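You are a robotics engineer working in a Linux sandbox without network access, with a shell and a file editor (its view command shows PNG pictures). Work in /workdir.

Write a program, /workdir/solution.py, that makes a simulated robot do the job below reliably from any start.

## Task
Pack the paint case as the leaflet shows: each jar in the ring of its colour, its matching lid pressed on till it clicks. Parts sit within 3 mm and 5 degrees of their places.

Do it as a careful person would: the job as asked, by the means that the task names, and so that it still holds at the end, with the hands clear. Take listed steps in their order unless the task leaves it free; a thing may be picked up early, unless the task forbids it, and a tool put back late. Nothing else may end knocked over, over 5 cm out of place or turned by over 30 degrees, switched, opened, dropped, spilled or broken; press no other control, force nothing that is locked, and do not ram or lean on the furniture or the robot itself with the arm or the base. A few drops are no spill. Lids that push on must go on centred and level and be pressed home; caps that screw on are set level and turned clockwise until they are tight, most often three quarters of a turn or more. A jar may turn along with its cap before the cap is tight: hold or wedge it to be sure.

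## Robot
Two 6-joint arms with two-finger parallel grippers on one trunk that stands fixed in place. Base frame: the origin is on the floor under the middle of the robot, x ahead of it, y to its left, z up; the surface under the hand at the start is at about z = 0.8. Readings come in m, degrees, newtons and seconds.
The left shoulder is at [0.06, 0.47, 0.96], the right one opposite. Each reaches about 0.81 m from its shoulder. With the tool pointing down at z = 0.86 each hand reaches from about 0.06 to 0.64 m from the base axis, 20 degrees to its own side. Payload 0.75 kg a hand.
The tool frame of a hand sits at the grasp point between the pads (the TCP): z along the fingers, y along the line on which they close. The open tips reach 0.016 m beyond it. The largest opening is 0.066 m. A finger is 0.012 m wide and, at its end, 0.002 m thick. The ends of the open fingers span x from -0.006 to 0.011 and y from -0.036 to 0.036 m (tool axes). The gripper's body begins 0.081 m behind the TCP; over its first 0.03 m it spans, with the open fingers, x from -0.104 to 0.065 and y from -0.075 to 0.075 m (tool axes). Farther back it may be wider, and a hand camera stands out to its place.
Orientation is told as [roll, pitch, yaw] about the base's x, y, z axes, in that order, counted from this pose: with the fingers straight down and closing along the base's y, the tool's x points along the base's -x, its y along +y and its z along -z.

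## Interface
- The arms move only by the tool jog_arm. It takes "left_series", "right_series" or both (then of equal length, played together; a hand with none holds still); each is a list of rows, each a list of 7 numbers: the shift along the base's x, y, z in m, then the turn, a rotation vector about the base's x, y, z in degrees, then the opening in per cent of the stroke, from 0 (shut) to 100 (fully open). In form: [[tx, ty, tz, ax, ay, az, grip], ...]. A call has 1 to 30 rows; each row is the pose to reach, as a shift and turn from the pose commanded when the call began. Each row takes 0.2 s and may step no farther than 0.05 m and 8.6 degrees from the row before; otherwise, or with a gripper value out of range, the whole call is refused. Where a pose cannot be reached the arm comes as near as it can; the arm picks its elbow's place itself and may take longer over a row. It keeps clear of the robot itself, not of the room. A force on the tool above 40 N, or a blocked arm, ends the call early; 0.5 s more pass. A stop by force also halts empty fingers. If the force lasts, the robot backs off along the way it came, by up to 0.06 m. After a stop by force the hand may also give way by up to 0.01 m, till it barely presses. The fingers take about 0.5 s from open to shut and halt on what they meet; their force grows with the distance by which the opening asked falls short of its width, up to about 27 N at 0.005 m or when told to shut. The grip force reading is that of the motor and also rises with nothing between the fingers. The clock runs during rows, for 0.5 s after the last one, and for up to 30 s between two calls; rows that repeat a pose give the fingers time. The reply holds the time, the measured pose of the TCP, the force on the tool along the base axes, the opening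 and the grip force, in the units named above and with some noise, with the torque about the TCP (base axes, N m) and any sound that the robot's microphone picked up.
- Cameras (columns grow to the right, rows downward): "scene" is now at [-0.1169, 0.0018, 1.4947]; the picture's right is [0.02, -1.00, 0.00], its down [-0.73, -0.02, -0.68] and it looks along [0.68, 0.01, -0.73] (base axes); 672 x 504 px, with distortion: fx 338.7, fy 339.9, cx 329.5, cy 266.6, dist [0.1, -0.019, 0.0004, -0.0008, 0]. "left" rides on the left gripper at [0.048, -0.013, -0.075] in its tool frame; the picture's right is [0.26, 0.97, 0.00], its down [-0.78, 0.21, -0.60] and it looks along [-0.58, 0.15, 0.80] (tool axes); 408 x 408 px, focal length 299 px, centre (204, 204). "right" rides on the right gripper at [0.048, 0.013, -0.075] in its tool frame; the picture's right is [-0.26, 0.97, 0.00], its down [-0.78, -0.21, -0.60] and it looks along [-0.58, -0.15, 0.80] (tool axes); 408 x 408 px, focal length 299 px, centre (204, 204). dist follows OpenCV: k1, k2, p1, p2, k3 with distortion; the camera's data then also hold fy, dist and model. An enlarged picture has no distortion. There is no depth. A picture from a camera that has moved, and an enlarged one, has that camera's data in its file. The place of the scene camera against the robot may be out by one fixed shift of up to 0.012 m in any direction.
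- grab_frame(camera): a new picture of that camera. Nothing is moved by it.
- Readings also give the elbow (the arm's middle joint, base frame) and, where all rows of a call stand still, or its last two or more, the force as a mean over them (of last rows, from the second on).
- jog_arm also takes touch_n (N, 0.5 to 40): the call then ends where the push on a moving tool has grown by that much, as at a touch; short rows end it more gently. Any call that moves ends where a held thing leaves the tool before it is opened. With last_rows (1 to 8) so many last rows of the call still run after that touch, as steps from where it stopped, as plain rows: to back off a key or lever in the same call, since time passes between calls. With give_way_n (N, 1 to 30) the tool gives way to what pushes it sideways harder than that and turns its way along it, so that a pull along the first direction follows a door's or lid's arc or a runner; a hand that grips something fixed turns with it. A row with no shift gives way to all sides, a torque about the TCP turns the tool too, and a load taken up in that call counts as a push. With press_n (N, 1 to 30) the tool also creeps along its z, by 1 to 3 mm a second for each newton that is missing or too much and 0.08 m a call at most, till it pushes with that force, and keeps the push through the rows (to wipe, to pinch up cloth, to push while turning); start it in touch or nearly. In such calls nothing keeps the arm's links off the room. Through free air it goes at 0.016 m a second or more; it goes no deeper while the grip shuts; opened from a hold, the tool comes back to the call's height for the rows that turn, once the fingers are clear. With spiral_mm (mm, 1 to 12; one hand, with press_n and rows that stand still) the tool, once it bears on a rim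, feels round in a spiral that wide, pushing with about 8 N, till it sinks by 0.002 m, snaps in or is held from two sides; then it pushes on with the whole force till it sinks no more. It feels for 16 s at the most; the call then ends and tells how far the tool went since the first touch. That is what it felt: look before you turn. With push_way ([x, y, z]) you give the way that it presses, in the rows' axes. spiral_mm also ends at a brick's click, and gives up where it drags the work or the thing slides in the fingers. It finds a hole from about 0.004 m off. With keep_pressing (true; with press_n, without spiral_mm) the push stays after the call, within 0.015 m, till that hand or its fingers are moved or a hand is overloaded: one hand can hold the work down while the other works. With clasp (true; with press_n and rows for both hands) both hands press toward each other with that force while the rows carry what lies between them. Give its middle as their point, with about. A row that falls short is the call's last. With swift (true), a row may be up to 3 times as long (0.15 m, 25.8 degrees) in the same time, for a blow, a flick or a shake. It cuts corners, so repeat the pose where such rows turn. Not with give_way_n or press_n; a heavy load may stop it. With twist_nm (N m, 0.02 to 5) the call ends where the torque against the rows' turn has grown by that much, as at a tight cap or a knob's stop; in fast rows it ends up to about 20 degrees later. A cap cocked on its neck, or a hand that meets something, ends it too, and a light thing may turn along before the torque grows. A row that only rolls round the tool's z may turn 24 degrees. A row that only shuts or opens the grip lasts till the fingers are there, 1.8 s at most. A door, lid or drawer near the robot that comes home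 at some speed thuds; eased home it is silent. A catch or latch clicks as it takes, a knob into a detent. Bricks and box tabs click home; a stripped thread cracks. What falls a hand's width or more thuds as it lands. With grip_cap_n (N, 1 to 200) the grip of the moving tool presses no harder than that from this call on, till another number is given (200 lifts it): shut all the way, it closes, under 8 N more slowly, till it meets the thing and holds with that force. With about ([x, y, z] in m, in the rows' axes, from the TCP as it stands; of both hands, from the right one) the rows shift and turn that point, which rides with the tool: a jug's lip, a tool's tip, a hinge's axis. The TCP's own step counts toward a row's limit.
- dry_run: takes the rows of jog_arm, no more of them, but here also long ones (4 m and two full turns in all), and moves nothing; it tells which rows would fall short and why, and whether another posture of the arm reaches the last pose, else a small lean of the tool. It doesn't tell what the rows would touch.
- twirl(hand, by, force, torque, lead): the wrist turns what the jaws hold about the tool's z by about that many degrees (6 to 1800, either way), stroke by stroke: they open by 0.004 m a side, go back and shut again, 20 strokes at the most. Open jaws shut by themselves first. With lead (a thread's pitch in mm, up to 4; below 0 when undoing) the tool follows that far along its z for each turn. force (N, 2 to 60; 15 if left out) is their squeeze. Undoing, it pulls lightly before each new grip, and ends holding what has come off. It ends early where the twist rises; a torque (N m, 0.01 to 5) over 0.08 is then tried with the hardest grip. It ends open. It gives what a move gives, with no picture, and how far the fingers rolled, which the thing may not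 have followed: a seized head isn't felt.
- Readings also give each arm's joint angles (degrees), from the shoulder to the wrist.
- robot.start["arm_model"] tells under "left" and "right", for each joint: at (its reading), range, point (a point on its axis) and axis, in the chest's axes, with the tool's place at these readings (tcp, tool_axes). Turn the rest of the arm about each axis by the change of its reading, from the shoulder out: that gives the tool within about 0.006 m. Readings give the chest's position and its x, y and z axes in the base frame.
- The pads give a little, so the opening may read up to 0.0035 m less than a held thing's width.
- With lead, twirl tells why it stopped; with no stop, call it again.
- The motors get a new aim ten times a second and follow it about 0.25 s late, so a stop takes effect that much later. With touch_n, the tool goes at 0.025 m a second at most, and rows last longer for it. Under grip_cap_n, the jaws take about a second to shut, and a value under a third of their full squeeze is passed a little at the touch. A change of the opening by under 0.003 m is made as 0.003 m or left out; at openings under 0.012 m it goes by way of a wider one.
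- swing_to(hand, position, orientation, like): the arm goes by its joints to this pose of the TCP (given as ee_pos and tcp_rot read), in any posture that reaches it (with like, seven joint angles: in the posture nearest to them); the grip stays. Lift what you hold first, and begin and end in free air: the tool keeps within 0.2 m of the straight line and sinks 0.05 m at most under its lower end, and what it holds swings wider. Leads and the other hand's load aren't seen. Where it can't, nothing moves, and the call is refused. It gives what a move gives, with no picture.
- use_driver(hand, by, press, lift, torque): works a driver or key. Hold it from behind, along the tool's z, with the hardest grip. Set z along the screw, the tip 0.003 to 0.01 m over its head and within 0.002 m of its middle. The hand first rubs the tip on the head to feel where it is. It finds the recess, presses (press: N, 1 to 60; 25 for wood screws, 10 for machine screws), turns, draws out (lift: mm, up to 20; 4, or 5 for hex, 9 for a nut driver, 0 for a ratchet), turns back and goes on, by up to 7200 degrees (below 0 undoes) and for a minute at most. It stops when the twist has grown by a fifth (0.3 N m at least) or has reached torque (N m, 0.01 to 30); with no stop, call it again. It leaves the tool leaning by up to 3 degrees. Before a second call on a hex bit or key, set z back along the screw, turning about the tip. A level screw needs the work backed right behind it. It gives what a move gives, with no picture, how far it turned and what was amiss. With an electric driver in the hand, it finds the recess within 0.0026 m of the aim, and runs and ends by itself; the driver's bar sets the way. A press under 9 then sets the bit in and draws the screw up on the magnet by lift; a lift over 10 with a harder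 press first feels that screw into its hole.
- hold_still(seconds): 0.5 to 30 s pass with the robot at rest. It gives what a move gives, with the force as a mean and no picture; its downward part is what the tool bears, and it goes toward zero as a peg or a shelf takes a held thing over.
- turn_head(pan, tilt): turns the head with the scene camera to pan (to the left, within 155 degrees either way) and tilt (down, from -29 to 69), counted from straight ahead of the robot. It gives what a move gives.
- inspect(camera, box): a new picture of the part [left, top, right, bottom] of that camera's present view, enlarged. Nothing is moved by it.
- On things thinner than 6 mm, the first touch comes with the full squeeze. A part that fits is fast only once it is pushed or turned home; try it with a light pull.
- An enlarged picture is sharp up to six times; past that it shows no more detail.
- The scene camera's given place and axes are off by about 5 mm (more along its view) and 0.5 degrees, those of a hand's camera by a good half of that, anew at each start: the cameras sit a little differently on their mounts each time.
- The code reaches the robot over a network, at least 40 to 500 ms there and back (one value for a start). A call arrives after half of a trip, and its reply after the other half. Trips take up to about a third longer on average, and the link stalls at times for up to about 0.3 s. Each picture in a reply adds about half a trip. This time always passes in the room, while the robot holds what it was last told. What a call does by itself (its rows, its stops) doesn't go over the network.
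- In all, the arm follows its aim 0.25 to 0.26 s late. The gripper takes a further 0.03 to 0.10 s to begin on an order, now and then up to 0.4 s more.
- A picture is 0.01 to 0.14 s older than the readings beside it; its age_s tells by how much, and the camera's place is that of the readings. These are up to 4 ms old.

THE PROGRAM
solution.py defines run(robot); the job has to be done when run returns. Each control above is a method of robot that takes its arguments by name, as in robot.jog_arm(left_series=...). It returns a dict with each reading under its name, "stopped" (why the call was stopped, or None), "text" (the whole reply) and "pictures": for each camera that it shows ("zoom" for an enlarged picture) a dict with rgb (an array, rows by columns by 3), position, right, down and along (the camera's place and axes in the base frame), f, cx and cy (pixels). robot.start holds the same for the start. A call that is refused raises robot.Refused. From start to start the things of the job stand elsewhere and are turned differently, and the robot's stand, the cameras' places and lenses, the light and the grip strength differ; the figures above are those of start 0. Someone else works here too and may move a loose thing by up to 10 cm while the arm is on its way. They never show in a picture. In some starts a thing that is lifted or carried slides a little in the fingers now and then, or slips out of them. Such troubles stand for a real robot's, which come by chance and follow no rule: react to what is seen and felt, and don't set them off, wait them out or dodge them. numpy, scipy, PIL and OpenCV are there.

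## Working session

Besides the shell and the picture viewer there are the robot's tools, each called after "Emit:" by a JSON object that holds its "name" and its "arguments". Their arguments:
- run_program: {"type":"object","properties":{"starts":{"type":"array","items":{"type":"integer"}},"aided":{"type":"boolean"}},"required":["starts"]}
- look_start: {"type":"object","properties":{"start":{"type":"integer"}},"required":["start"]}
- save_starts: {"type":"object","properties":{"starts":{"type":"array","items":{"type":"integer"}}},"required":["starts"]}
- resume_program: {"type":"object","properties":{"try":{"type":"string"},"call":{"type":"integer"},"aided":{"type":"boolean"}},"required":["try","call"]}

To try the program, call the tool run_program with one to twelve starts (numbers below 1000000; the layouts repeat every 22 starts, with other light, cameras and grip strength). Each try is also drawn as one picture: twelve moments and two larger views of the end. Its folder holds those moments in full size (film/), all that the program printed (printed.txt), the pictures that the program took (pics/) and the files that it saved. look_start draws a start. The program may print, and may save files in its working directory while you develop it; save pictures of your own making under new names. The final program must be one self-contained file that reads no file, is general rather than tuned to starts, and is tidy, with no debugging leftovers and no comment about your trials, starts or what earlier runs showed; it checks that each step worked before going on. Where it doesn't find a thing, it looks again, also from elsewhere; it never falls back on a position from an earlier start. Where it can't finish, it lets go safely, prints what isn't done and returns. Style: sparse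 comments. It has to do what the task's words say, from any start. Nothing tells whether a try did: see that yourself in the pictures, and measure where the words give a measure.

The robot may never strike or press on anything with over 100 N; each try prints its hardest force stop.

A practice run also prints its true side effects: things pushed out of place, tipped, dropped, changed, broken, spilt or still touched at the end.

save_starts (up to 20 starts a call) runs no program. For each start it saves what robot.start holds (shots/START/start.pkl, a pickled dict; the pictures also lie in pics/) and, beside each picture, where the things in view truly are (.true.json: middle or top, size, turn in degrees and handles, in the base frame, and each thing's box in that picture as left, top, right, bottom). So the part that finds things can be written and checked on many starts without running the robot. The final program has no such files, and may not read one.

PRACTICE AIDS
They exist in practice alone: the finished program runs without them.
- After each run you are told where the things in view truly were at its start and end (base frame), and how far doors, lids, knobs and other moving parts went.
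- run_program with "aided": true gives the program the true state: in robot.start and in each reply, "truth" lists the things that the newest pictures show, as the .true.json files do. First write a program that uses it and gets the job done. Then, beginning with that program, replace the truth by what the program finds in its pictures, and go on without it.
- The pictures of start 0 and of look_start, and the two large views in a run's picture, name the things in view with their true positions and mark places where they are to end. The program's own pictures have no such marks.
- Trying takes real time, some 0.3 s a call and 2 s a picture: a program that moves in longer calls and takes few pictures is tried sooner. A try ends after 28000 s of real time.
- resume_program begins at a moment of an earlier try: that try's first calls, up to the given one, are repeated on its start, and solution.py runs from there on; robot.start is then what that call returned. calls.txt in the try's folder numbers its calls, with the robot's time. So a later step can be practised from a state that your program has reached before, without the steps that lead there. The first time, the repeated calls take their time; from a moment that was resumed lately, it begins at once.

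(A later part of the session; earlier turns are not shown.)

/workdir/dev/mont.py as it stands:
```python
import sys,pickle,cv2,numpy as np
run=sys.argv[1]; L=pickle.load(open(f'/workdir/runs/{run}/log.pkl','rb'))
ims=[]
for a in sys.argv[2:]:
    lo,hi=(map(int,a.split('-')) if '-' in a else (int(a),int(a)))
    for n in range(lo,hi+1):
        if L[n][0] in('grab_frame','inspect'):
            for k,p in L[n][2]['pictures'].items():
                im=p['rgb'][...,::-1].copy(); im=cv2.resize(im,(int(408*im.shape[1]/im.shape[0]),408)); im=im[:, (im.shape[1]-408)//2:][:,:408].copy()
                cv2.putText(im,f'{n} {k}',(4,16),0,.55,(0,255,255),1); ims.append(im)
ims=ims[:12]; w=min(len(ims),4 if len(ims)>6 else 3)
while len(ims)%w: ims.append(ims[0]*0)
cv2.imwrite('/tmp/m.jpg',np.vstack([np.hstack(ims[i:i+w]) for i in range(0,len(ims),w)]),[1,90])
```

```bash
cd /workdir && cat src/f_arm.py src/h_plan.py; cat dev/hook.py; cat build.sh; cat dev/tb.py; cat dev/lg.sh
```

```text
# ---------------------------------------------------------------- arms

DOWN = np.diag([-1.0, 1.0, -1.0])
RANGES = np.array([(-175, 175), (-104, 70), (2, 178), (-175, 175), (-105, 126), (-175, 175)]) * DEG
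UPPER, FORE, WRIST = np.hypot(.06, .3), .3, .1997
CROOK = np.arctan2(.06, .3)
STRETCH = .597
OPEN = .066
STIFFNESS = np.array([43, 265, 227, 22, 37, 10])
FLEX = spread(.4 * MM, .2 * DEG)


def pointing(yaw, lean=0.0):
    return rz(yaw) @ ry(-lean) @ DOWN


def chain(side, q):
    """The frames of the six joints and the tool's."""
    steps = ((rz(side * q[0]), (.06, -.47 * side, .96)), (ry(q[1]), (0, 0, 0)), (ry(q[2]), (.06, 0, .3)),
             (rz(side * q[3]), (0, 0, FORE)), (ry(q[4]), (0, 0, 0)), (rz(side * q[5]), (0, 0, 0)),
             (None, (0, 0, WRIST)))
    return list(itertools.accumulate((pose(*step) for step in steps), np.matmul))


def solve(side, T):
    """Joint angles for tool poses, elbow up and wrist bent down, and the span from shoulder to wrist."""
    R = T[..., :3, :3]
    x, y, h = np.moveaxis(T[..., :3, 3] - WRIST * R[..., 2] - (.06, -.47 * side, .96), -1, 0)
    waist, span = np.arctan2(y, x), np.sqrt(x ** 2 + y ** 2 + h ** 2)
    reach = np.minimum(span, STRETCH + .006)
    bend = np.arccos(np.clip((reach ** 2 - UPPER ** 2 - FORE ** 2) / (2 * UPPER * FORE), -1, 1))
    upper = np.arccos(np.clip(h / reach, -1, 1)) - np.arctan2(FORE * np.sin(bend), UPPER + FORE * np.cos(bend))
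    cw, sw, cp, sp = np.cos(waist), np.sin(waist), np.cos(upper + bend), np.sin(upper + bend)
    back = np.stack([cw * cp, sw * cp, -sp, -sw, cw, 0 * cw, cw * sp, sw * sp, cp], -1).reshape(R.shape)
    M = back @ R
    return np.stack([side * waist, upper - CROOK, bend + CROOK, side * np.arctan2(M[..., 1, 2], M[..., 0, 2]),
                     np.arccos(np.clip(M[..., 2, 2], -1, 1)), side * np.arctan2(M[..., 2, 1], -M[..., 2, 0])], -1), span


class Arm:
    """One arm. Joint angles are as read; poses are where the tool is believed truly to be."""

    def __init__(self, robot, name, belief):
        self.robot, self.name, self.belief = robot, name, belief
        self.side = -1 if name == 'left' else 1
        self.base = Part(belief, np.eye(4), spread(1 * MM, .1 * DEG))
        self.errors = Part(belief, np.eye(4), spread(1.5 * DEG, 1.5 * DEG))
        self.flex = Part(belief, np.eye(4), FLEX)
        self.q, self.width, self.grip = None, OPEN, OPEN
        self.load, self.hold, self.clicked = None, None, False
        self.read(robot.start)
        self.given_mount = inv(chain(self.side, self.q)[-1]) @ camera_pose(robot.start['pictures'][name])
        self.mount = Part(belief, self.given_mount, spread(np.array([2, 2, 4]) * MM, .3 * DEG))
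        self.band = np.array([.07, .75, .35, .15, .14, .05]) * DEG
        self.slack, self.aim = np.zeros(6), self.q

    def read(self, reply):
        roll, pitch, yaw = np.array(reply[self.name + '_tcp_rot']) * DEG
        self.width = reply[self.name + '_width']
        self.clicked |= any(sound in reply.get('text', '') for sound in ('snap', 'click'))
        self.note(pose(rz(yaw) @ ry(pitch) @ rx(roll) @ DOWN, reply[self.name + '_ee_pos']))

    def note(self, reading):
        q = solve(self.side, reading)[0]
        if self.q is not None:
            moved = np.linalg.norm(q - self.q) / DEG
            keep = np.exp(-moved / 40)
            self.flex.value = twist(untwist(self.flex.value) * keep)
            self.flex.fade(keep, FLEX * (1 - keep ** 2))
            self.errors.loosen(.008 * DEG * moved ** .5, .008 * DEG * moved ** .5)
        self.q = q

    def links(self, q):
        return [self.base.value @ F for F in chain(self.side, q + untwist(self.errors.value))]

    def at(self, q):
        return self.links(q)[-1] @ self.flex.value

    @property
    def pose(self):
        return self.at(self.q)

    def frame(self):
        *joints, T = self.links(self.q)
        J = self.base.after(self.belief.origin())[1]
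        axes = np.array([F[:3, 1] if i in (1, 2, 4) else F[:3, 2] * self.side for i, F in enumerate(joints)])
        J[:, self.errors.span] = np.c_[np.cross([F[:3, 3] for F in joints], axes), axes].T
        return self.flex.after((T, J))

    def solve(self, T):
        q, span = solve(self.side, inv(self.base.value) @ T @ inv(self.flex.value))
        return q - untwist(self.errors.value), span

    def line(self, A, B, step):
        n = int(np.ceil(max(gap(A, B)[0] / step, gap(A, B)[1] / (200 * step), 1)))
        return list(self.solve(np.array([between(A, B, (k + 1) / n) for k in range(n)]))[0])

    def jog(self, aims):
        """Commands joint angles, a row each; returns the reply of the last call made."""
        reply = None
        for first in range(0, len(aims), 30):
            start, rows = chain(self.side, self.aim)[-1], []
            for q in aims[first:first + 30]:
                T = chain(self.side, q)[-1]
                rows.append(np.r_[T[:3, 3] - start[:3, 3], rotvec(T[:3, :3] @ start[:3, :3].T) / DEG,
                                  np.clip(100 * self.grip / OPEN, 0, 100)].tolist())
            reply = self.robot.jog_arm(**{self.name + '_series': rows})
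            self.aim = q
            self.read(reply)
            if reply['stopped']:
                self.anchor(0 * self.slack)
                break
        return reply

    def anchor(self, slack):
        self.slack, self.aim = slack, self.q + slack

    def follow(self, path, free=True):
        """Leads the joints along a path, each ahead by its friction. In free air, a miss is put down to the aim."""
        aims, last, before = [], self.aim - self.slack, self.aim
        gain = .6 + .4 * ramp(np.linalg.norm(path[-1] - last), 0, 20 * DEG)
        for q in path:
            self.slack = np.clip(self.slack + 8 * (q - last), -self.band, self.band)
            shift, turn = gap(*(chain(self.side, a)[-1] for a in (before, q + self.slack)))
            n = int(np.ceil(max(shift / .042, turn / (7.5 * DEG), 1)))
            aims += [before + (q + self.slack - before) * (k + 1) / n for k in range(n)]
            last, before = q, aims[-1]
        reply = self.jog(aims)
        if reply['stopped']:
            raise Trouble(f'the {self.name} arm was stopped: {reply["stopped"]}')
        if free:
            self.aim = self.aim + gain * (self.q + self.slack - self.aim)
        return reply

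    def straight(self, T, step=10 * MM, free=True):
        return self.follow(self.line(self.at(self.aim - self.slack), T, step), free)

    def run_up(self, T, way, length):
        """A path to a pose along a way, which draws back first so that each joint arrives from a known side."""
        start = shifted(T, -way * length)
        first, q = self.solve(start)[0], self.solve(T)[0]
        sign = np.where(q - first + [0, .1 * DEG, 0, 0, 0, 0] < 0, -1, 1)
        back = first - sign * np.array([.3, .25, .3, .6, .6, .6]) * DEG
        return [back, back, first] + self.line(start, T, max(2.5 * MM, length / 6))

    def give(self, force):
        """How far the joints' aims must lead for the tool to press straight down with this force."""
        J = self.frame()[1][:, self.errors.span]
        torque = -force * (J[:3] + np.cross(J[3:].T, carry(self.pose, PINCH)).T)[2]
        return torque / STIFFNESS + np.clip(4 * torque / STIFFNESS, -self.band, self.band)

    def squeeze(self, width):
        self.grip = np.clip(width, 0, OPEN)
        return self.jog([self.aim] * 2)

    def screens(self, own):
        """The shapes by which the arm hides things, from its own camera or from another."""
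        links, T = self.links(self.q), self.pose
        bones = [pose(aligning(UP, unit(links[i + 1][:3, 3] - links[i][:3, 3])), links[i][:3, 3]) for i in (1, 2)]
        return [(finger_shape(self.width), T, -.8 * MM)] + (
            [] if own else [(HAND_SHAPE, T, -3 * MM)] + [(LINK_SHAPE, B, 0) for B in bones])


# ---------------------------------------------------------------- planning

NEVER, BLOCKED, CROWDED, RELAY = 1e3, 70, 6, 3
TAKE, LET_GO = 6 * MM, 4 * MM
LEANS = np.array([0] + [sign * a for a in (8, 16, 24, 32, 40, 48, 56, 70, 80, 90, 100, 112) for sign in (1, -1)]) * DEG


class Terrain:
    """The heights of what stands on the table, widened by three margins."""
    CELL, LAYER, CORNER, CELLS = 2 * MM, 15 * MM, np.array([0, -.9]), np.array([480, 900])

    def __init__(self, clouds):
        z = np.zeros(self.CELLS, np.float32)
        for X in clouds:
            np.maximum.at(z, self.cell(X), X[:, 2])
        self.tight, self.wide, self.far = (
            cv2.dilate(z, cv2.getStructuringElement(cv2.MORPH_ELLIPSE if n > 3 else cv2.MORPH_RECT, (n, n)))
            for n in (3, 9, 25))

    def cell(self, X):
        return tuple(np.moveaxis(np.clip(((X[..., :2] - self.CORNER) / self.CELL).astype(int), 0, self.CELLS - 1), -1, 0))

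    def depth(self):
        """For each layer of height, how far sideways a cell lies inside what stands there."""
        return np.array([cv2.distanceTransform((self.wide > TABLE + k * self.LAYER).astype(np.uint8), cv2.DIST_L2, 3)
                         for k in range(8)]) * self.CELL

    def shortfall(self, X):
        """How much higher these points would have to be to clear all that stands near them."""
        return (np.maximum(self.far[self.cell(X)], TABLE + .03) - X[..., 2]).max()

    def cost(self, T, width, ground):
        """How badly the gripper crowds things at these poses."""
        P = hand_points(width)
        X = P @ T[:, :3, :3].transpose(0, 2, 1) + T[:, None, :3, 3]
        cell, z, body = self.cell(X), X[..., 2], P[:, 2] < -.065
        hard = np.where(body, self.wide[cell] + 3 * MM, self.tight[cell]) - z
        layer = np.clip((z - TABLE) / self.LAYER, 0, 7).astype(int)
        hard = np.minimum(hard, self.depth[(layer, *cell)] - 5 * MM * ~body)
        soft = np.where(body, self.far[cell] + 12 * MM, self.wide[cell] + 2 * MM) - z
        low = (ground + np.where(body, 12 * MM, 1 * MM) - z).max(1)
        return (ramp(soft.max(1), 0, 10 * MM) * 1.5 + ramp(low, -1.5 * MM, 0) * .3 + (low > 0) * NEVER
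                + (hard.max(1) > 0) * (CROWDED + 1000 * hard.max(1)))


def strain(arm, T):
    """How awkward these tool poses are for an arm."""
    q, span = arm.solve(T)
    inside = ((q > RANGES[:, 0] + 5 * DEG) & (q < RANGES[:, 1] - 5 * DEG)).all(-1)
    ok = inside & (span < STRETCH - .002) & (span > .22) & (q[..., 4] > 10 * DEG) & (abs(q[..., 3]) < 130 * DEG)
    lean = np.arccos(np.clip(-T[..., 2, 2], -1, 1))
    return (NEVER * ~ok + 1.5 * ramp(span, .545, STRETCH) ** 2 + 2 * ramp(q[..., 4], 35 * DEG, 10 * DEG) ** 2
            + .3 * (q[..., 5] / np.pi) ** 2 + (q[..., 5] / np.pi) ** 8 + .4 * (lean / (30 * DEG)) ** 2)


def backed(T, distance):
    return shifted(T, -T[..., :3, 2] * distance)


def spins(thing):
    n = thing.turns or 36
    return np.array([pose(rz(2 * np.pi * k / n)) for k in range(n)])


def levelled(thing, B):
    """A round thing's pose, turned about its axis so that its y lies level."""
    return B if thing.turns or tilt(B) < DEG else B @ pose(rz(heading(B[2])))


def ground_under(thing, B):
    """How high the wood beside a resting thing may be: one that leans does so on a board's edge."""
    return carry(B, thing.shape.cloud)[:, 2].min() + (BOARD - MM if tilt(B) > 7 * DEG else 0)


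class Grasp:
    """A way to hold a thing, but for a turn about the thing's axis."""

    def __init__(self, along, height, width, penalty, lean):
        R = pointing(0, lean)
        self.tool = pose(R, np.array([along, 0, height]) * MM - R @ PINCH)
        self.width = width * MM
        self.cost = penalty + .3 * min(abs(lean) / (30 * DEG), 2) ** 2


def ease(arm, T, opening, terrain, ground):
    """The cost of bringing the gripper to each of these poses."""
    cost = np.maximum(strain(arm, T), strain(arm, raised(backed(T, 25 * MM), 20 * MM)) - .5) + 3 * T[..., 2, 1] ** 2
    ok = cost < NEVER
    if ok.any():
        cost[ok] += terrain.cost(T[ok], min(opening, OPEN), ground)
    return cost


def rate(arm, thing, B, margin, terrain):
    """The cost of each grasp, in each of its spins, of a thing that rests at B; and the tool's poses."""
    tools = levelled(thing, B) @ spins(thing) @ np.array([g.tool for g in thing.grips])[:, None]
    widths, costs = np.array([g.width for g in thing.grips]), np.zeros(tools.shape[:2])
    for width in set(widths):
        costs[widths == width] = ease(arm, tools[widths == width], width + 2 * margin, terrain, ground_under(thing, B))
    return costs, tools


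class Route:
    """The cheapest way for a thing to the first of some stops; at the others it may be set down and taken anew."""

    def __init__(self, arms, thing, stops, terrain):
        self.arms, self.thing, self.stops, self.terrain = arms, thing, stops, terrain
        self.own = np.array([g.cost for g in thing.grips])
        rates = np.array([[rate(arm, thing, B, LET_GO, terrain)[0].min(1) for arm in arms] for B, _ in stops])
        tolls = np.array([toll for _, toll in stops])
        self.resting = np.where(np.arange(len(stops)) == 0, 0, np.inf)
        for _ in range(4):
            self.held = (rates + self.resting[:, None, None]).min(0)
            self.resting[1:] = (tolls + (rates + self.own + self.held).min((1, 2)))[1:]

    def start(self):
        """The cost of the whole way from where the thing rests, the arm that takes it and the grasp's number."""
        total = self.own + self.held + [rate(arm, self.thing, self.thing.pose, TAKE, self.terrain)[0].min(1)
                                        for arm in self.arms]
        a, g = np.unravel_index(total.argmin(), total.shape)
        return total.min(), self.arms[a], g

    def next_stop(self, arm):
        """For the thing as it is held: the cost of the rest of the way, the stop's number and the spin."""
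        thing = self.thing
        total = np.array([value + ease(arm, B @ spins(thing) @ inv(thing.value), arm.width + 2 * LET_GO,
                                       self.terrain, ground_under(thing, B) - 1.5 * MM)
                          for (B, _), value in zip(self.stops, self.resting)])
        stop, spin = np.unravel_index(total.argmin(), total.shape)
        return total.min(), stop, spins(thing)[spin]


# ---- dev hook
import pickle, time
np.set_printoptions(precision=2, suppress=True, linewidth=170)
LOG = []
import builtins
TXT = open('log.txt', 'w'); SHORT = []
def print(*a):
    line = ' '.join(map(str, a)); TXT.write(line + '\n'); TXT.flush()
    if __name__ == 'sol': builtins.print(line)
    elif line[0] not in ' [': builtins.print(line[:110])
class Logged:
    def __init__(s, robot):
        s.robot = robot; s.start = robot.start; s.Refused = robot.Refused; s.n = 0; s.truth = {}; s.clock = 0
        s.keep('start', {}, s.start)
    def keep(s, name, k, r):
        LOG.append((name, k, r)); s.clock = r.get('clock', s.clock)
        for t in r.get('truth', []):
            n = t['name']
            for w in (' pigment', 'teal stone ', 'brown binder ', 'white mixing ', 'pink brush ', 'beech paint '): n = n.replace(w, '')
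            s.truth[n.replace('jar lid', 'lid')] = dict(t, call=s.n)
    def __getattr__(s, name):
        def f(**k):
            r = getattr(s.robot, name)(**k); s.n += 1; s.keep(name, k, r); return r
        return f
def dump(): pickle.dump(LOG, open('log.pkl', 'wb'))
VERB = [1]; SAVE = [0]
def trace(cell, pic, thing, sight, T, d, S, share, there):
    R = cell.robot; T2 = T @ twist(d)
    if VERB[0] > 1 or (VERB[0] and not there):
        print(f'   [{R.n}] {pic.arm.name if pic.arm else "scene"} {thing.name} share {share:.2f} paint {sight.painted(T2):.2f} d', d[:3] * 1e3, d[3:] / DEG, f'mah {np.sqrt(d @ np.linalg.solve(S, d)):.1f}', '' if there else 'LOST', '' if there or not len(sight.skin(T2)[0]) else np.percentile(pic.colour(sight.skin(T2)[0]), [20, 50, 80], axis=0).T.ravel())
    if SAVE[0]:
        k = 2 if pic.arm else 1
        if not hasattr(pic, 'dbg'): pic.dbg = cv2.resize((np.clip(pic.rgb, 0, 1) ** .7 * 255).astype('u1'), None, fx=k, fy=k, interpolation=cv2.INTER_CUBIC)[..., ::-1].copy(); pic.n = R.n
        for u in sight.outline(T2, 1500)[1]: cv2.circle(pic.dbg, tuple(((u * k - .5) * 16).astype(int)), 11, (255, 255, 0) if there else (0, 0, 255), -1, cv2.LINE_AA, 4)
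        cv2.imwrite(f'ov_{pic.n:04d}.jpg', pic.dbg)
def err(A, B):
    "A relative to B: world shift mm, world turn deg"
    return np.r_[(A[:3, 3] - B[:3, 3]) * 1e3, rotvec(A[:3, :3] @ B[:3, :3].T) / DEG]
def true_pose(R, name):
    t = R.truth[name]; return pose(rz(t['yaw'] * DEG), [*t['centre'][:2], t['foot_top_z'][0]])
def trace_search(cell, thing, found, pic):
    f = sorted([(round(float(m), 2), round(tilt(B) / DEG), tuple((B[:2, 3] * 1e3).round().astype(int).tolist())) for m, B in found], reverse=True)
    if not f or f[0][0] < .5 or cell.robot.n > 20: print('  search', pic.arm.name[0] if pic.arm else 's', thing.name, f[:3])
def true_off(cell, thing):
    "true middle of the thing in the case frame, from its goal"
    R = cell.robot
    if thing.name not in R.truth or 'case' not in R.truth: return ''
    t = R.truth[thing.name]; C = true_pose(R, 'case'); G = inv(cell.case.pose) @ cell.goal(thing)
    return f"true@{t['call']} {(carry(inv(C), np.array(t['centre'])) - carry(G, thing.shape.middle)) * 1e3} tilt {t['tilt']}"
def note(cell, what, thing, arm, *a):
    n = cell.robot.n
    def off():
        G = cell.goal(thing); E = inv(cell.case.pose[:, :] ) @ thing.pose; G = inv(cell.case.pose) @ G; e = err(E, G)
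        e[3:5] = np.cross(UP, E[:3, 2])[:2] / DEG; e[5] = wrap((heading(E[:, 0]) - heading(G[:, 0])) * thing.turns) / max(thing.turns, 1) / DEG
        return e
    lean = np.arccos(-arm.pose[2, 2].clip(-1, 1)) / DEG
    if what == 'fetch': s = f'{arm.name} cost {a[0]:.1f} lean {np.arccos(-a[1].tool[2, 2]) / DEG:.0f} pinch {carry(a[1].tool, PINCH) * 1e3} tilt {tilt(thing.pose) / DEG:.0f} stops {len(cell.route.stops)} t={time.time() - T0:.0f} clock={cell.robot.clock:.0f}'
    elif what == 'grasp': s = f'{err(arm.pose, a[0])} lean {lean:.0f} z {thing.pose[2, 3]:.4f}'
    elif what == 'deliver': s = f'cost {a[0]:.1f} stop {a[1]} w {arm.width * 1e3:.1f} ' + (str(cell.route.stops[a[1]][0][:3, 2:].T.ravel()) if a[1] else '')
    elif what == 'press': s = f'F {a[0]} above {a[1] * 1e3:.1f} drift {err(arm.pose, a[2])} read {a[3][arm.name + "_wrist_force"]} {arm.clicked} {a[3]["stopped"] or ""}'
    elif what == 'ends': s = f'{a[0] * 1e3} {off()}'
    elif what == 'peck': s = f'{a[0] * 1e3:.0f} {"STUCK" if a[1] else "ok"} {off()}'
    elif what == 'ready': s = f'{off()} lean {lean:.0f}'
    else: s = f'{off()} {true_off(cell, thing)}'
    print(('' if what == 'fetch' else '  ') + f'[{n}] {what} {thing.name if thing else ""} {s}')
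T0 = time.time(); _run = run
def run(robot):
    R = Logged(robot)
    try: _run(R)
    finally: dump(); print(f'END calls {R.n} t={time.time() - T0:.0f} clock={R.clock:.0f}')
#!/bin/bash
# ./build.sh            -> dev/lib.py only;  ./build.sh final -> clean solution.py;  ./build.sh a.py b.py -> solution.py with dev hooks
cd /workdir; cat src/[a-z]_*.py > dev/lib.py
if [ "$1" = final ]; then cp dev/lib.py solution.py; elif [ -n "$1" ]; then (cd dev; cat lib.py hook.py "$@") > solution.py; fi
"""tb.py RUN lo hi name : belief against truth at each picture (case frame, from goal)"""
import sys; from at import *
run,lo,hi,name=sys.argv[1],int(sys.argv[2]),int(sys.argv[3]),sys.argv[4].replace('_',' ')
import at as A
m=A.module
def mod(src):
    g=m(src); old=g['Cell'].observe
    def obs(s,pic,*th):
        v=old(s,pic,*th); R=s.robot; t=s.things[name]
        if lo<=R.n<=hi and t in th and name in R.truth:
            G=g['inv'](s.case.pose)@s.goal(t); E=g['inv'](s.case.pose)@t.pose
            print(R.n,pic.arm.name if pic.arm else 'scene',v,'belief',((g['carry'](E,t.shape.middle)-g['carry'](G,t.shape.middle))*1e3).round(1),(E[:2,2]/g['DEG']).round(1),g['true_off'](s,t))
        return v
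    g['Cell'].observe=obs; return g
A.module=mod
A.at(run,hi+1,save=len(sys.argv)>5)
#!/bin/bash
# lg.sh RUN : compact log
grep -v -E "^  \[[0-9]+\] (ready|press |ends)" /workdir/runs/$1/log.txt | python3 -c "
import sys,re
out=[]
for l in sys.stdin:
    l=l.rstrip(); m=re.match(r'\s*\[(\d+)\] (\w+) (.*)',l)
    if m and m[2]=='fetch':
        k=re.match(r'(.*?) (left|right) cost (\S+) lean (\S+) pinch \[(.*?)\] tilt (\d+) stops (\d+)',m[3]); out.append(f'\n[{m[1]}] {k[1]} {k[2][0]} c{k[3]} l{k[4]} t{k[6]}'+(f' s{k[7]}' if k[7]!='1' else ''))
    elif m and m[2]=='deliver':
        k=re.search(r'cost (\S+) stop (\d+)',m[3]); out.append(f' >c{k[1]}'+(f' RELAY' if k[2]!='0' else ''))
    elif m and m[2]=='peck': out.append('x' if 'STUCK' in l else '.')
    elif m and m[2]=='review': pass
    elif m and m[2]=='sunk': out.append('_')
    elif m and m[2]=='grasp': out.append(' g')
    elif m and m[2] in('placed','pressed'): out.append(' '+m[2][:3]+' '+re.sub(r'\s+',' ',l[l.find('true@')+8:]) if 'true@' in l else ' '+m[2][:3])
    elif 'LOST' in l: out.append(f' L({m[2][0]}:{m[3].split(\" share\")[0]})')
    elif l.startswith('  search'): out.append(' S:'+l[9:60])
    else: out.append('\n  !! '+l[:150])
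print(''.join(out))"
```

```bash
cd /workdir && ls runs | tail -12; for r in runs/022_* runs/023_*; do grep LOST $r/log.txt | sed -E "s/ d \[.*\] mah/ mah/" | awk -v r=${r#runs/} '{print r, $0}' | sed -E 's/ +/ /g' | cut -c1-150; done | awk '{ if ($0 ~ /share 0\.[4-9]/) print }' | head -90
```

```text
021_start2
021_start4
022_start11
022_start2
022_start3
022_start4
023_start12
023_start13
023_start15
023_start16
023_start17
023_start19
022_start11 [309] left green jar share 0.45 paint 0.23 mah 1.3 LOST [44.86 56.88 75.66 0.37 0.4 0.46 0.29 0.41 0.57]
022_start2 [210] left green jar share 0.46 paint 0.16 mah 0.9 LOST [47.58 58.76 70.81 0.37 0.42 0.59 0.17 0.29 0.45]
022_start3 [47] right pale divider share 0.62 paint 0.27 mah 0.6 LOST [36. 37.37 41.92 0.42 0.51 0.56 0.14 0.32 0.37]
022_start3 [51] right pale divider share 0.65 paint 0.20 mah 0.6 LOST [36.11 37.15 40.23 0.44 0.53 0.57 0.13 0.27 0.32]
022_start3 [184] right case share 0.52 paint 0.00 mah 1.4 LOST 
022_start3 [187] right case share 0.56 paint 0.00 mah 1.8 LOST 
022_start3 [198] right case share 0.56 paint 0.00 mah 0.8 LOST 
022_start4 [278] scene white jar share 0.46 paint 0.06 mah 1.7 LOST [29.2 35.22 41.23 0.11 0.2 0.26 0.22 0.25 0.28]
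022_start4 [779] scene white jar share 0.49 paint 0.20 mah 1.0 LOST [34.25 56.81 96.76 0.03 0.14 0.23 0.15 0.2 0.33]
023_start12 [599] left yellow lid share 0.61 paint 0.22 mah 1.7 LOST [35.46 37.95 40.5 0.71 0.9 0.93 0.16 0.22 0.53]
023_start12 [672] left black lid share 0.59 paint 0.11 mah 1.6 LOST [ 41.08 204.23 206.97 0.14 0.15 0.37 0.15 0.43 0.51]
023_start12 [686] left black lid share 0.54 paint 0.08 mah 2.9 LOST [ 39.3 204.42 206.9 0.14 0.14 0.44 0.14 0.45 0.54]
023_start12 [715] left black lid share 0.57 paint 0.10 mah 3.7 LOST [ 38.65 204.46 207.08 0.14 0.15 0.45 0.13 0.43 0.51]
023_start12 [744] left black lid share 0.56 paint 0.17 mah 3.6 LOST [ 39.71 204.57 207.24 0.14 0.15 0.44 0.13 0.39 0.49]
023_start12 [818] right cup share 0.59 paint 0.26 mah 0.6 LOST [24.01 27.91 29.77 0.26 0.5 0.6 0.35 0.39 0.49]
023_start12 [852] left black lid share 0.54 paint 0.14 mah 3.0 LOST [ 38.07 203.45 206.51 0.14 0.14 0.45 0.13 0.4 0.5 ]
023_start12 [881] left black lid share 0.59 paint 0.15 mah 3.4 LOST [ 39.22 204.56 206.97 0.14 0.15 0.44 0.13 0.39 0.47]
023_start12 [910] left black lid share 0.61 paint 0.13 mah 3.8 LOST [ 40.05 205.04 207.17 0.14 0.15 0.42 0.14 0.42 0.51]
023_start12 [945] left dark divider share 0.67 paint 0.21 mah 0.5 LOST [31.7 40.12 45. 0.3 0.37 0.45 0.08 0.09 0.17]
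023_start12 [948] right cup share 0.54 paint 0.26 mah 0.2 LOST [22.67 26.8 29.86 0.27 0.51 0.6 0.32 0.36 0.45]
023_start12 [953] left black lid share 0.55 paint 0.09 mah 3.0 LOST [ 38.58 204.89 206.95 0.14 0.14 0.42 0.13 0.42 0.52]
023_start12 [967] left black lid share 0.52 paint 0.10 mah 2.8 LOST [ 40.05 204.37 206.9 0.14 0.14 0.44 0.13 0.42 0.52]
023_start12 [981] left black lid share 0.54 paint 0.16 mah 3.4 LOST [ 40.36 203.59 206.76 0.14 0.14 0.41 0.13 0.39 0.49]
023_start12 [995] left black lid share 0.60 paint 0.22 mah 2.7 LOST [ 37.51 203.6 206.93 0.14 0.15 0.47 0.11 0.38 0.45]
023_start12 [1057] right cup share 0.58 paint 0.26 mah 0.3 LOST [23.93 28.09 30.17 0.26 0.53 0.6 0.32 0.41 0.49]
023_start13 [219] left blue jar share 0.58 paint 0.24 mah 2.8 LOST [ 27.13 32.25 246.35 0.17 0.32 0.48 0.25 0.31 0.35]
023_start13 [388] left green jar share 0.52 paint 0.17 mah 1.6 LOST [ 61.51 92.22 126.76 0.37 0.44 0.56 0.16 0.25 0.37]
023_start13 [585] left black lid share 0.61 paint 0.13 mah 1.0 LOST [210.13 213.9 215.29 0.09 0.12 0.13 0.29 0.42 0.49]
023_start15 [273] left green jar share 0.47 paint 0.15 mah 2.0 LOST [44.53 56.51 71.45 0.35 0.44 0.58 0.19 0.29 0.45]
023_start15 [327] left white jar share 0.48 paint 0.27 mah 1.4 LOST [36.6 39.38 59.72 0.08 0.23 0.34 0.16 0.37 0.53]
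023_start16 [655] left black lid share 0.57 paint 0.09 mah 2.4 LOST [ 42.18 192.92 199.06 0.13 0.14 0.4 0.23 0.48 0.54]
023_start17 [463] left green jar share 0.63 paint 0.24 mah 1.0 LOST [ 68.15 106.73 131.3 0.37 0.43 0.56 0.14 0.28 0.41]
023_start19 [309] scene white jar share 0.48 paint 0.00 mah 0.9 LOST [32.36 36.49 51.1 0.14 0.2 0.24 0.14 0.16 0.19]
023_start19 [312] scene white jar share 0.59 paint 0.02 mah 1.2 LOST [31.58 42.33 50.12 0.09 0.15 0.17 0.17 0.19 0.24]
```

```bash
cd /workdir && for r in runs/019_* runs/02*_*; do grep LOST $r/log.txt | sed -E "s/ d \[.*\] mah/ mah/" | awk -v r=${r#runs/} '{print r, $0}' | sed -E 's/ +/ /g' | cut -c1-110; done | awk '{ if ($0 !~ /share 0\.[4-9]/) print }' | grep -v " case share" | head -70; python3 dev/mont.py 023_start12 672 686 852 | tail -1
```

```text
021_start2 [287] left green jar share 0.39 paint 0.00 mah 1.2 LOST [48.33 54.02 66.01 0.35 0.37 0.41 0.31 0.44
021_start4 [518] left white jar share 0.38 paint 0.26 mah 1.2 LOST [37.27 40.35 68.05 0.11 0.3 0.35 0.2 0.35 0
021_start4 [726] left red jar share 0.29 paint 0.24 mah 0.8 LOST [ 4.42 11.16 27.11 0.3 0.62 0.91 0.09 0.13 0.
021_start4 [746] left red jar share 0.31 paint 0.26 mah 0.8 LOST [ 5.13 13.93 38.46 0.24 0.5 0.89 0.1 0.16 0.2
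021_start4 [756] left red jar share 0.29 paint 0.23 mah 1.1 LOST [ 3.64 11.04 34.73 0.26 0.58 0.91 0.1 0.15 0.
021_start4 [771] left red jar share 0.36 paint 0.26 mah 1.0 LOST [ 5.23 12.52 37.15 0.21 0.44 0.89 0.1 0.16 0.
021_start4 [781] left red jar share 0.30 paint 0.24 mah 0.9 LOST [ 4.39 14.73 40.28 0.2 0.47 0.89 0.09 0.15 0.
021_start4 [792] left red jar share 0.28 paint 0.34 mah 2.2 LOST [ 3.46 8.98 24.37 0.27 0.66 0.89 0.11 0.16 0.
021_start4 [812] left red jar share 0.20 paint 0.16 mah 1.7 LOST [ 5.4 22.07 68.35 0.16 0.48 0.88 0.08 0.16 0.
021_start4 [937] scene black jar share 0.23 paint 0.79 mah 0.3 LOST [ 26.7 30.64 214.37 0.1 0.34 0.51 0.06 0.1
021_start4 [940] scene black jar share 0.22 paint 0.55 mah 1.5 LOST [ 26.02 30.36 206.42 0.09 0.38 0.56 0.05 0
021_start4 [963] scene black lid share 0.26 paint 0.65 mah 0.7 LOST [20.14 27.1 47.53 0.16 0.33 0.61 0.06 0.12
021_start4 [978] right black lid share 0.00 paint 1.00 mah 2.6 LOST [ 19.32 46.81 132.49 0.08 0.13 0.22 0.14 0
021_start4 [988] right black lid share 0.21 paint 0.79 mah 2.5 LOST [ 22.98 30.96 226.77 0.12 0.19 0.55 0.09 0
021_start4 [1013] right black lid share 0.26 paint 0.48 mah 2.0 LOST [ 31.52 68.02 233.39 0.05 0.29 0.58 0.04 
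021_start4 [1025] right black jar share 0.16 paint 0.65 mah 1.1 LOST [ 29.3 194.79 236.12 0.05 0.13 0.26 0.08 
021_start4 [1026] scene black jar share 0.03 paint 0.35 mah 0.2 LOST [ 17.97 206.41 298.66 0.05 0.08 0.22 0.05
021_start4 [1056] right black lid share 0.29 paint 0.88 mah 1.6 LOST [ 23.7 35.37 117.43 0.07 0.26 0.41 0.04 0
021_start4 [1067] scene black jar share 0.18 paint 0.68 mah 1.4 LOST [ 35.35 214.28 230.01 0.12 0.21 0.35 0.09
021_start4 [1072] right black jar share 0.26 paint 0.47 mah 1.9 LOST [ 4.79 22.87 41.22 0.13 0.34 0.64 0.16 0.
021_start4 [1131] scene black jar share 0.29 paint 0.68 mah 1.1 LOST [ 32.48 100.58 229.34 0.12 0.24 0.37 0.09
021_start4 [1136] right black jar share 0.10 paint 0.26 mah 0.9 LOST [ 4.23 15.58 210.79 0.15 0.39 0.78 0.11 0
021_start4 [1139] right black jar share 0.20 paint 0.54 mah 3.8 LOST [ 19.45 30.43 197.34 0.07 0.29 0.48 0.12 
022_start2 [212] left green jar share 0.28 paint 0.01 mah 0.9 LOST [52.06 61.42 69.87 0.37 0.41 0.54 0.17 0.3 
022_start2 [475] left black lid share 0.27 paint 0.36 mah 3.6 LOST [34.15 36.78 39.82 0.37 0.47 0.58 0.22 0.3 
022_start3 [203] right pale divider share 0.34 paint 0.23 mah 0.5 LOST [37.03 42.27 49.39 0.27 0.37 0.44 0.14 
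022_start3 [373] left yellow jar share 0.17 paint 0.31 mah 1.9 LOST [33.51 38.45 40.49 0.36 0.45 0.69 0.25 0.3
022_start3 [719] right pale divider share 0.36 paint 0.28 mah 0.7 LOST [36.23 42.05 49. 0.26 0.36 0.41 0.15 0.
023_start12 [449] scene green jar share 0.02 paint 0.00 mah 0.1 LOST [31.26 32.95 38.18 0.31 0.42 0.47 0.45 0.
023_start12 [701] left black lid share 0.28 paint 0.24 mah 3.0 LOST [ 40.68 103.6 206.79 0.14 0.15 0.39 0.2 0.
023_start12 [730] left black lid share 0.29 paint 0.19 mah 3.3 LOST [ 39.48 55.95 207.16 0.14 0.15 0.44 0.19 0
023_start12 [838] left black lid share 0.18 paint 0.54 mah 1.5 LOST [29. 39.11 50.34 0.11 0.34 0.47 0.04 0.05 
023_start12 [867] left black lid share 0.27 paint 0.16 mah 3.0 LOST [ 40.58 205.54 207.73 0.14 0.15 0.44 0.2 0
023_start12 [896] left black lid share 0.30 paint 0.26 mah 3.0 LOST [ 40. 204.6 207.01 0.14 0.15 0.43 0.18 0.3
023_start12 [925] left black lid share 0.26 paint 0.19 mah 2.2 LOST [ 39.68 133.93 207.16 0.14 0.15 0.42 0.2 0
023_start13 [507] scene white lid share 0.36 paint 0.11 mah 0.3 LOST [36.08 41.88 46.86 0.13 0.18 0.26 0.16 0.
023_start13 [510] scene white jar share 0.39 paint 0.13 mah 0.6 LOST [41.24 54.39 69.73 0.06 0.1 0.19 0.15 0.1
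023_start13 [510] scene white lid share 0.36 paint 0.11 mah 1.3 LOST [35.56 41.17 45.28 0.16 0.21 0.26 0.17 0.
023_start16 [602] scene white jar share 0.31 paint 0.03 mah 0.6 LOST [37.12 42.46 46.52 0.09 0.13 0.16 0.18 0.
023_start17 [57] right soap share 0.05 paint 0.18 mah 0.8 LOST [36.56 37.45 38.22 0.3 0.34 0.37 0.34 0.38 0.52
023_start17 [59] right soap share 0.01 paint 0.02 mah 0.3 LOST [36.97 38.03 38.59 0.29 0.32 0.36 0.35 0.45 0.5
023_start17 [213] right soap share 0.20 paint 0.00 mah 2.6 LOST [35.98 38.17 40.66 0.29 0.33 0.38 0.32 0.59 0.
```

View /tmp/m.jpg

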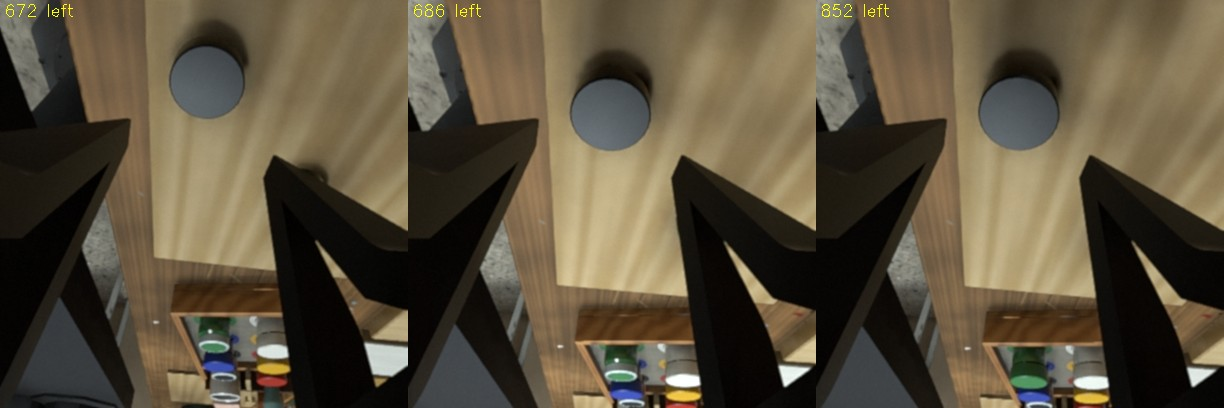

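```bash
cd /workdir && awk '/fetch red jar/{c++} c>=1' runs/023_start16/log.txt | head -70 | cut -c1-170
```

```text
[366] fetch red jar left cost 5.6 lean 48 pinch [ 0.  0. 27.] tilt 50 stops 136 t=572 clock=519
  [373] grasp red jar [-0.68  0.76  0.42 -0.26 -0.27  0.16] lean 23 z 0.8115
  [376] deliver red jar cost 2.6 stop 0 w 34.8 
  [384] ready red jar [-0.23  0.09 19.48  0.04  0.04  0.  ] lean 51
  [385] peck red jar 16 STUCK [ 0.32  0.9  14.92  0.22  0.01  0.  ]
  [388] ready red jar [-2.76 -0.86 16.04 -0.15  0.28  0.  ] lean 50
  [389] peck red jar 16 STUCK [ 1.05  0.89 14.92  0.2   0.01  0.  ]
  [394] ready red jar [-1.09  0.05 19.12  0.16 -0.16  0.  ] lean 51
  [395] peck red jar 16 STUCK [-0.25 -0.17 15.07  0.5   0.1   0.  ]
  [398] ready red jar [-0.17 -1.92 17.39  0.07  0.06  0.  ] lean 51
  [399] peck red jar 16 STUCK [ 1.96 -0.43 15.3   0.5  -0.28  0.  ]
  [404] ready red jar [ 0.16 -1.92 19.2   0.12 -0.23  0.  ] lean 51
  [405] peck red jar 16 STUCK [ 0.51 -1.34 15.17  0.42 -0.22  0.  ]
  [408] ready red jar [-2.71 -0.91 16.36  0.    0.31  0.  ] lean 51
  [409] peck red jar 16 STUCK [-1.6  -0.74 15.    0.09 -0.23  0.  ]
  [414] ready red jar [ 1.03  0.83 20.01  0.18 -0.42  0.  ] lean 52
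  [415] peck red jar 16 STUCK [-0.91  0.51 14.71  0.18 -0.36  0.  ]
  [418] ready red jar [ 0.43 -0.84 19.73  0.22 -0.11  0.  ] lean 52
  [419] peck red jar 16 STUCK [ 0.64 -0.44 14.78  0.4  -0.21  0.  ]
  [424] ready red jar [-0.95  2.69 19.71  0.21 -0.28  0.  ] lean 52
  [425] peck red jar 16 STUCK [-0.89  2.85 14.76  0.47  0.05  0.  ]
  [428] ready red jar [-1.09 -3.14 19.01  0.21 -0.16  0.  ] lean 52
  [429] peck red jar 16 STUCK [ 0.06 -2.08 14.78  0.11 -0.14  0.  ]
  [434] ready red jar [-3.48  1.91 18.59  0.22  0.    0.  ] lean 52
  [435] peck red jar 16 STUCK [-3.52  2.02 15.24  0.41 -0.04  0.  ]
  [438] ready red jar [-2.62  0.44 17.56  0.1   0.02  0.  ] lean 52
  [439] peck red jar 16 STUCK [-1.14  0.93 15.08  0.21  0.06  0.  ]
  [444] ready red jar [-0.13  1.96 19.05 -0.22  0.05  0.  ] lean 51
  [445] peck red jar 16 STUCK [ 0.66  2.34 14.82  0.07 -0.01  0.  ]
  [448] ready red jar [-2.81 -3.87 17.89 -0.03  0.07  0.  ] lean 51
  [449] peck red jar 16 STUCK [-1.66 -3.77 15.24  0.15 -0.03  0.  ]
  [454] ready red jar [ 4.26  1.2  21.02  0.04 -0.53  0.  ] lean 51
  [455] peck red jar 16 STUCK [ 3.2   1.25 14.97  0.3  -0.2   0.  ]
  [458] ready red jar [-3.03  0.04 19.39 -0.14 -0.31  0.  ] lean 51
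  [459] peck red jar 16 STUCK [-2.95 -0.04 14.83  0.07 -0.22  0.  ]
the red jar does not go in
  [461] deliver red jar cost 5.2 stop 37 w 34.8 [ 0.   -0.    1.    0.44  0.25  0.8 ]
  [469] sunk red jar [-334.44   61.16   -0.14    0.55   -0.53    0.  ] true@469 [-334.68   61.1    -1.  ] tilt 1
[472] fetch red jar left cost 0.8 lean 24 pinch [ 0.  0. 27.] tilt 0 stops 1 t=722 clock=674
  [480] grasp red jar [ 0.13  0.02 -1.46 -0.13 -0.03  0.25] lean 24 z 0.8090
  [483] deliver red jar cost 0.3 stop 0 w 34.8 
  [490] ready red jar [ 0.84  0.44 20.5   0.21 -0.19  0.  ] lean 24
  [491] peck red jar 16 ok [-1.07 -0.75 12.59  0.15 -0.11  0.  ]
  [494] sunk red jar [-0.52 -0.52  0.79  0.24 -0.29  0.  ] true@494 [ 0.44 -0.06 -0.  ] tilt 0
  [497] placed red jar [-0.99 -0.71  1.04 -0.01  0.47  0.  ] true@497 [ 0.44 -0.06 -0.  ] tilt 0
[497] fetch yellow lid left cost 0.5 lean 8 pinch [0. 0. 8.] tilt 5 stops 1 t=754 clock=712
  [504] grasp yellow lid [-0.04  0.91  0.85  0.04 -0.09 -0.26] lean 8 z 0.8090
  [507] deliver yellow lid cost 0.2 stop 0 w 36.2 
  [514] ready yellow lid [ 0.16 -0.07 11.33 -0.11 -0.1   0.  ] lean 8
  [515] peck yellow lid 9 ok [-0.93 -0.08  4.44 -0.09  0.18  0.  ]
  [516] press yellow lid F 3 above 2.5 drift [-0.61 -0.39 -1.99  0.2  -0.09 -0.07] read [2.7, -3.6, 5.9] False 
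  [517] press yellow lid F 7 above 2.0 drift [-0.71 -0.28 -2.4   0.14 -0.02  0.01] read [-2.5, 5.9, 8.4] False 
  [518] press yellow lid F 11 above 1.9 drift [-0.81  0.02 -2.5  -0.14  0.02  0.08] read [5.6, -7.6, 15.1] False 
  [522] placed yellow lid [-0.77 -0.51  1.86  0.42  0.52  0.  ] true@522 [ 0.29 -0.11  1.7 ] tilt 0
  [530] press  F 3 above 4.5 drift [-0.   -0.51 -0.19 -0.14 -0.04 -0.02] read [-6.6, -8.6, 5.5] False 
  [531] press  F 7 above 4.0 drift [ 0.19 -0.6  -0.68 -0.22  0.01  0.08] read [0.6, 0.2, 11.3] False 
  [532] press  F 11 above 3.4 drift [-0.02 -1.1  -1.28 -0.22  0.01  0.08] read [1.6, 4.9, 16.6] False 
  [533] press  F 15 above 2.7 drift [-0.22 -1.01 -2.   -0.04 -0.08  0.08] read [5.3, 7.6, 21.4] True 
  [537] pressed yellow lid [-0.35 -0.62  1.16  0.11 -0.45  0.  ] true@537 [ 0.29 -0.12 -0.3 ] tilt 0
[537] fetch red lid left cost 1.2 lean 24 pinch [0. 0. 8.] tilt 4 stops 1 t=812 clock=771
  [545] grasp red lid [ 0.35  0.65 -0.75  0.03 -0.26  0.03] lean 24 z 0.8078
  [548] deliver red lid cost 0.4 stop 0 w 36.2 
  [555] ready red lid [ 0.09 -0.29 12.18  0.    0.14  0.  ] lean 24
  [556] peck red lid 9 ok [-0.26 -0.57  5.08  0.13  0.09  0.  ]
  [557] press red lid F 3 above 1.9 drift [ 0.19 -0.12 -3.19 -0.05 -0.13  0.13] read [2.0, -2.8, 7.0] False 
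  [558] press red lid F 7 above 1.8 drift [ 0.19  0.18 -3.31 -0.18  0.11  0.21] read [9.1, -15.0, 13.1] False 
  [559] press red lid F 11 above 1.2 drift [-0.19  0.99 -3.9   0.09  0.05 -0.11] read [2.1, -4.5, 12.1] True 
  [563] placed red lid [-0.27 -0.11  1.46 -0.24 -0.24  0.  ] true@563 [ 1.08  0.76 -0.3 ] tilt 0
[563] fetch blue lid left cost 0.3 lean 0 pinch [0. 0. 8.] tilt 4 stops 1 t=855 clock=815
  [570] grasp blue lid [ 0.51  0.51  0.21 -0.01  0.05 -0.33] lean 0 z 0.8087
```

```bash
cd /workdir && grep -n "fetch black jar" runs/022_start4/log.txt | head; awk '/fetch black jar/{c++} c>=1' runs/022_start4/log.txt | grep -v "case share" | head -60 | cut -c1-170
```

```text
98:[337] fetch black jar left cost 2.3 lean 32 pinch [ 0.  0. 27.] tilt 2 stops 1 t=668 clock=566
104:[368] fetch black jar left cost 95.4 lean 80 pinch [ 0.  0. 31.] tilt 81 stops 163 t=720 clock=605
106:[379] fetch black jar left cost 102.0 lean 100 pinch [ 0.  0. 27.] tilt 83 stops 163 t=741 clock=622
108:[392] fetch black jar left cost 101.6 lean 112 pinch [ 0.  0. 27.] tilt 85 stops 163 t=770 clock=648
112:[421] fetch black jar left cost 5.1 lean 56 pinch [ 0.  0. 27.] tilt 89 stops 154 t=824 clock=694
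[337] fetch black jar left cost 2.3 lean 32 pinch [ 0.  0. 27.] tilt 2 stops 1 t=668 clock=566
  [344] grasp black jar [ 0.4   0.03  0.88  0.11 -0.25  0.06] lean 32 z 0.8076
  [347] deliver black jar cost 1.6 stop 0 w 34.7 
the left arm was stopped: stopped in row 4 (left hand): the held thing left the tool; the commanded pose is now the measured one
  search s black jar [(0.62, 88, (668, 304)), (0.39, 64, (665, 304)), (0.37, 84, (746, 158))]
  search l black jar [(0.5, 80, (670, 308)), (0.49, 79, (669, 308)), (0.48, 77, (667, 308))]
[368] fetch black jar left cost 95.4 lean 80 pinch [ 0.  0. 31.] tilt 81 stops 163 t=720 clock=605
the black jar has to be taken in another way
[379] fetch black jar left cost 102.0 lean 100 pinch [ 0.  0. 27.] tilt 83 stops 163 t=741 clock=622
the left arm was stopped: stopped in row 7 (left hand): the force on the tool passed its limit at 40 N (the readings are from after the stop); the commanded pose is now t
[392] fetch black jar left cost 101.6 lean 112 pinch [ 0.  0. 27.] tilt 85 stops 163 t=770 clock=648
  [399] grasp black jar [-1.46  0.01 -0.66 -0.02  0.21 -0.23] lean 28 z 0.8148
  [402] deliver black jar cost 7.8 stop 3 w 34.7 [0.71 0.71 0.   0.51 0.38 0.82]
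  [409] sunk black jar [-460.45   16.49   16.11  -40.26  -40.76    0.  ] true@409 [-476.   31.   -5.] tilt 94
[421] fetch black jar left cost 5.1 lean 56 pinch [ 0.  0. 27.] tilt 89 stops 154 t=824 clock=694
  [428] grasp black jar [ 0.5   0.78  0.47 -0.01 -0.14  0.26] lean 37 z 0.8245
  [431] deliver black jar cost 3.5 stop 0 w 34.5 
  [439] ready black jar [-0.54 -1.06 16.72  0.1   0.23  0.  ] lean 55
  [440] peck black jar 16 STUCK [ 1.01  0.   15.76  0.25 -0.04  0.  ]
  [443] ready black jar [ 0.15  0.55 18.52 -0.07  0.28  0.  ] lean 54
  [444] peck black jar 16 STUCK [-0.49  0.97 14.74  0.2   0.16  0.  ]
  [449] ready black jar [ 0.57 -0.15 19.36  0.01 -0.33  0.  ] lean 55
  [450] peck black jar 16 STUCK [ 0.64  1.08 15.3   0.51 -0.37  0.  ]
  [453] ready black jar [ 0.77 -0.96 16.12  0.64  0.14  0.  ] lean 55
  [454] peck black jar 16 STUCK [ 0.82 -0.88 15.92 -0.12 -0.54  0.  ]
  [459] ready black jar [-0.67 -0.33 16.23  0.02 -0.09  0.  ] lean 55
  [460] peck black jar 16 STUCK [-0.48 -0.09 16.24  0.09 -0.22  0.  ]
  [463] ready black jar [ 0.54  0.47 21.8   0.14 -0.1   0.  ] lean 56
  [464] peck black jar 16 STUCK [-0.44  0.41 14.86  0.31 -0.2   0.  ]
  [469] ready black jar [ 0.64 -0.65 22.65  0.12 -0.3   0.  ] lean 55
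  [471] peck black jar 16 STUCK [ 1.59  0.06 16.14  0.23 -0.26  0.  ]
  [474] ready black jar [-0.13 -0.92 18.72  0.03  0.14  0.  ] lean 55
  [475] peck black jar 16 STUCK [ 1.12  0.03 15.86  0.36 -0.17  0.  ]
  [480] ready black jar [-0.82 -0.79 18.33  0.18 -0.21  0.  ] lean 55
  [481] peck black jar 16 STUCK [-1.22 -0.62 15.64  0.33 -0.    0.  ]
  [484] ready black jar [-1.03  1.38 20.65  0.08  0.12  0.  ] lean 55
  [485] peck black jar 16 STUCK [-0.54  0.24 15.85  0.27  0.08  0.  ]
  [490] ready black jar [ 1.39 -2.37 21.14  0.22 -0.06  0.  ] lean 55
  [491] peck black jar 16 STUCK [ 0.72 -1.66 15.62  0.3  -0.14  0.  ]
  [494] ready black jar [-0.25 -0.64 19.11  0.07  0.16  0.  ] lean 55
  [495] peck black jar 16 STUCK [-0.12  0.05 15.72  0.29  0.23  0.  ]
the black jar does not go in
  [497] deliver black jar cost 3.0 stop 0 w 34.5 
  [504] ready black jar [-0.29  1.29 19.39 -0.06 -0.06  0.  ] lean 56
  [505] peck black jar 16 ok [-0.74  0.92 13.66  0.08 -0.19  0.  ]
  [508] sunk black jar [-0.3   1.6   0.88  0.24 -0.02  0.  ] true@508 [-1. -1.  2.] tilt 3
  [511] placed black jar [-0.34 -0.08 -0.15 -0.35 -0.18  0.  ] true@511 [-1. -0. -0.] tilt 0
[511] fetch yellow lid left cost 2.8 lean 40 pinch [0. 0. 8.] tilt 4 stops 1 t=970 clock=841
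  [519] grasp yellow lid [-0.62  0.95  1.04 -0.06 -0.29  0.04] lean 40 z 0.8063
  [522] deliver yellow lid cost 0.9 stop 0 w 37.0 
  [530] ready yellow lid [ 1.34  1.21 14.66  0.2  -0.11  0.  ] lean 38
  [531] peck yellow lid 9 STUCK [ 0.98  0.47  7.76  0.32 -0.27  0.  ]
  [534] ready yellow lid [-1.72 -1.39 10.36 -0.37  0.08  0.  ] lean 37
  [535] peck yellow lid 9 STUCK [-1.1   0.26  9.14  0.43  0.21  0.  ]
  [540] ready yellow lid [ 0.06 -0.   12.42  0.17  0.06  0.  ] lean 39
  [541] peck yellow lid 9 STUCK [-0.08  0.76  8.13  0.11 -0.    0.  ]
  [544] ready yellow lid [-0.04 -0.99 10.49 -0.07 -0.15  0.  ] lean 39
  [545] peck yellow lid 9 STUCK [-0.47 -0.38  9.11  0.29  0.02  0.  ]
  [550] ready yellow lid [ 1.31 -0.13 13.94  0.07 -0.02  0.  ] lean 42
  [551] peck yellow lid 9 STUCK [ 0.58 -0.42  8.02  0.01 -0.07  0.  ]
```

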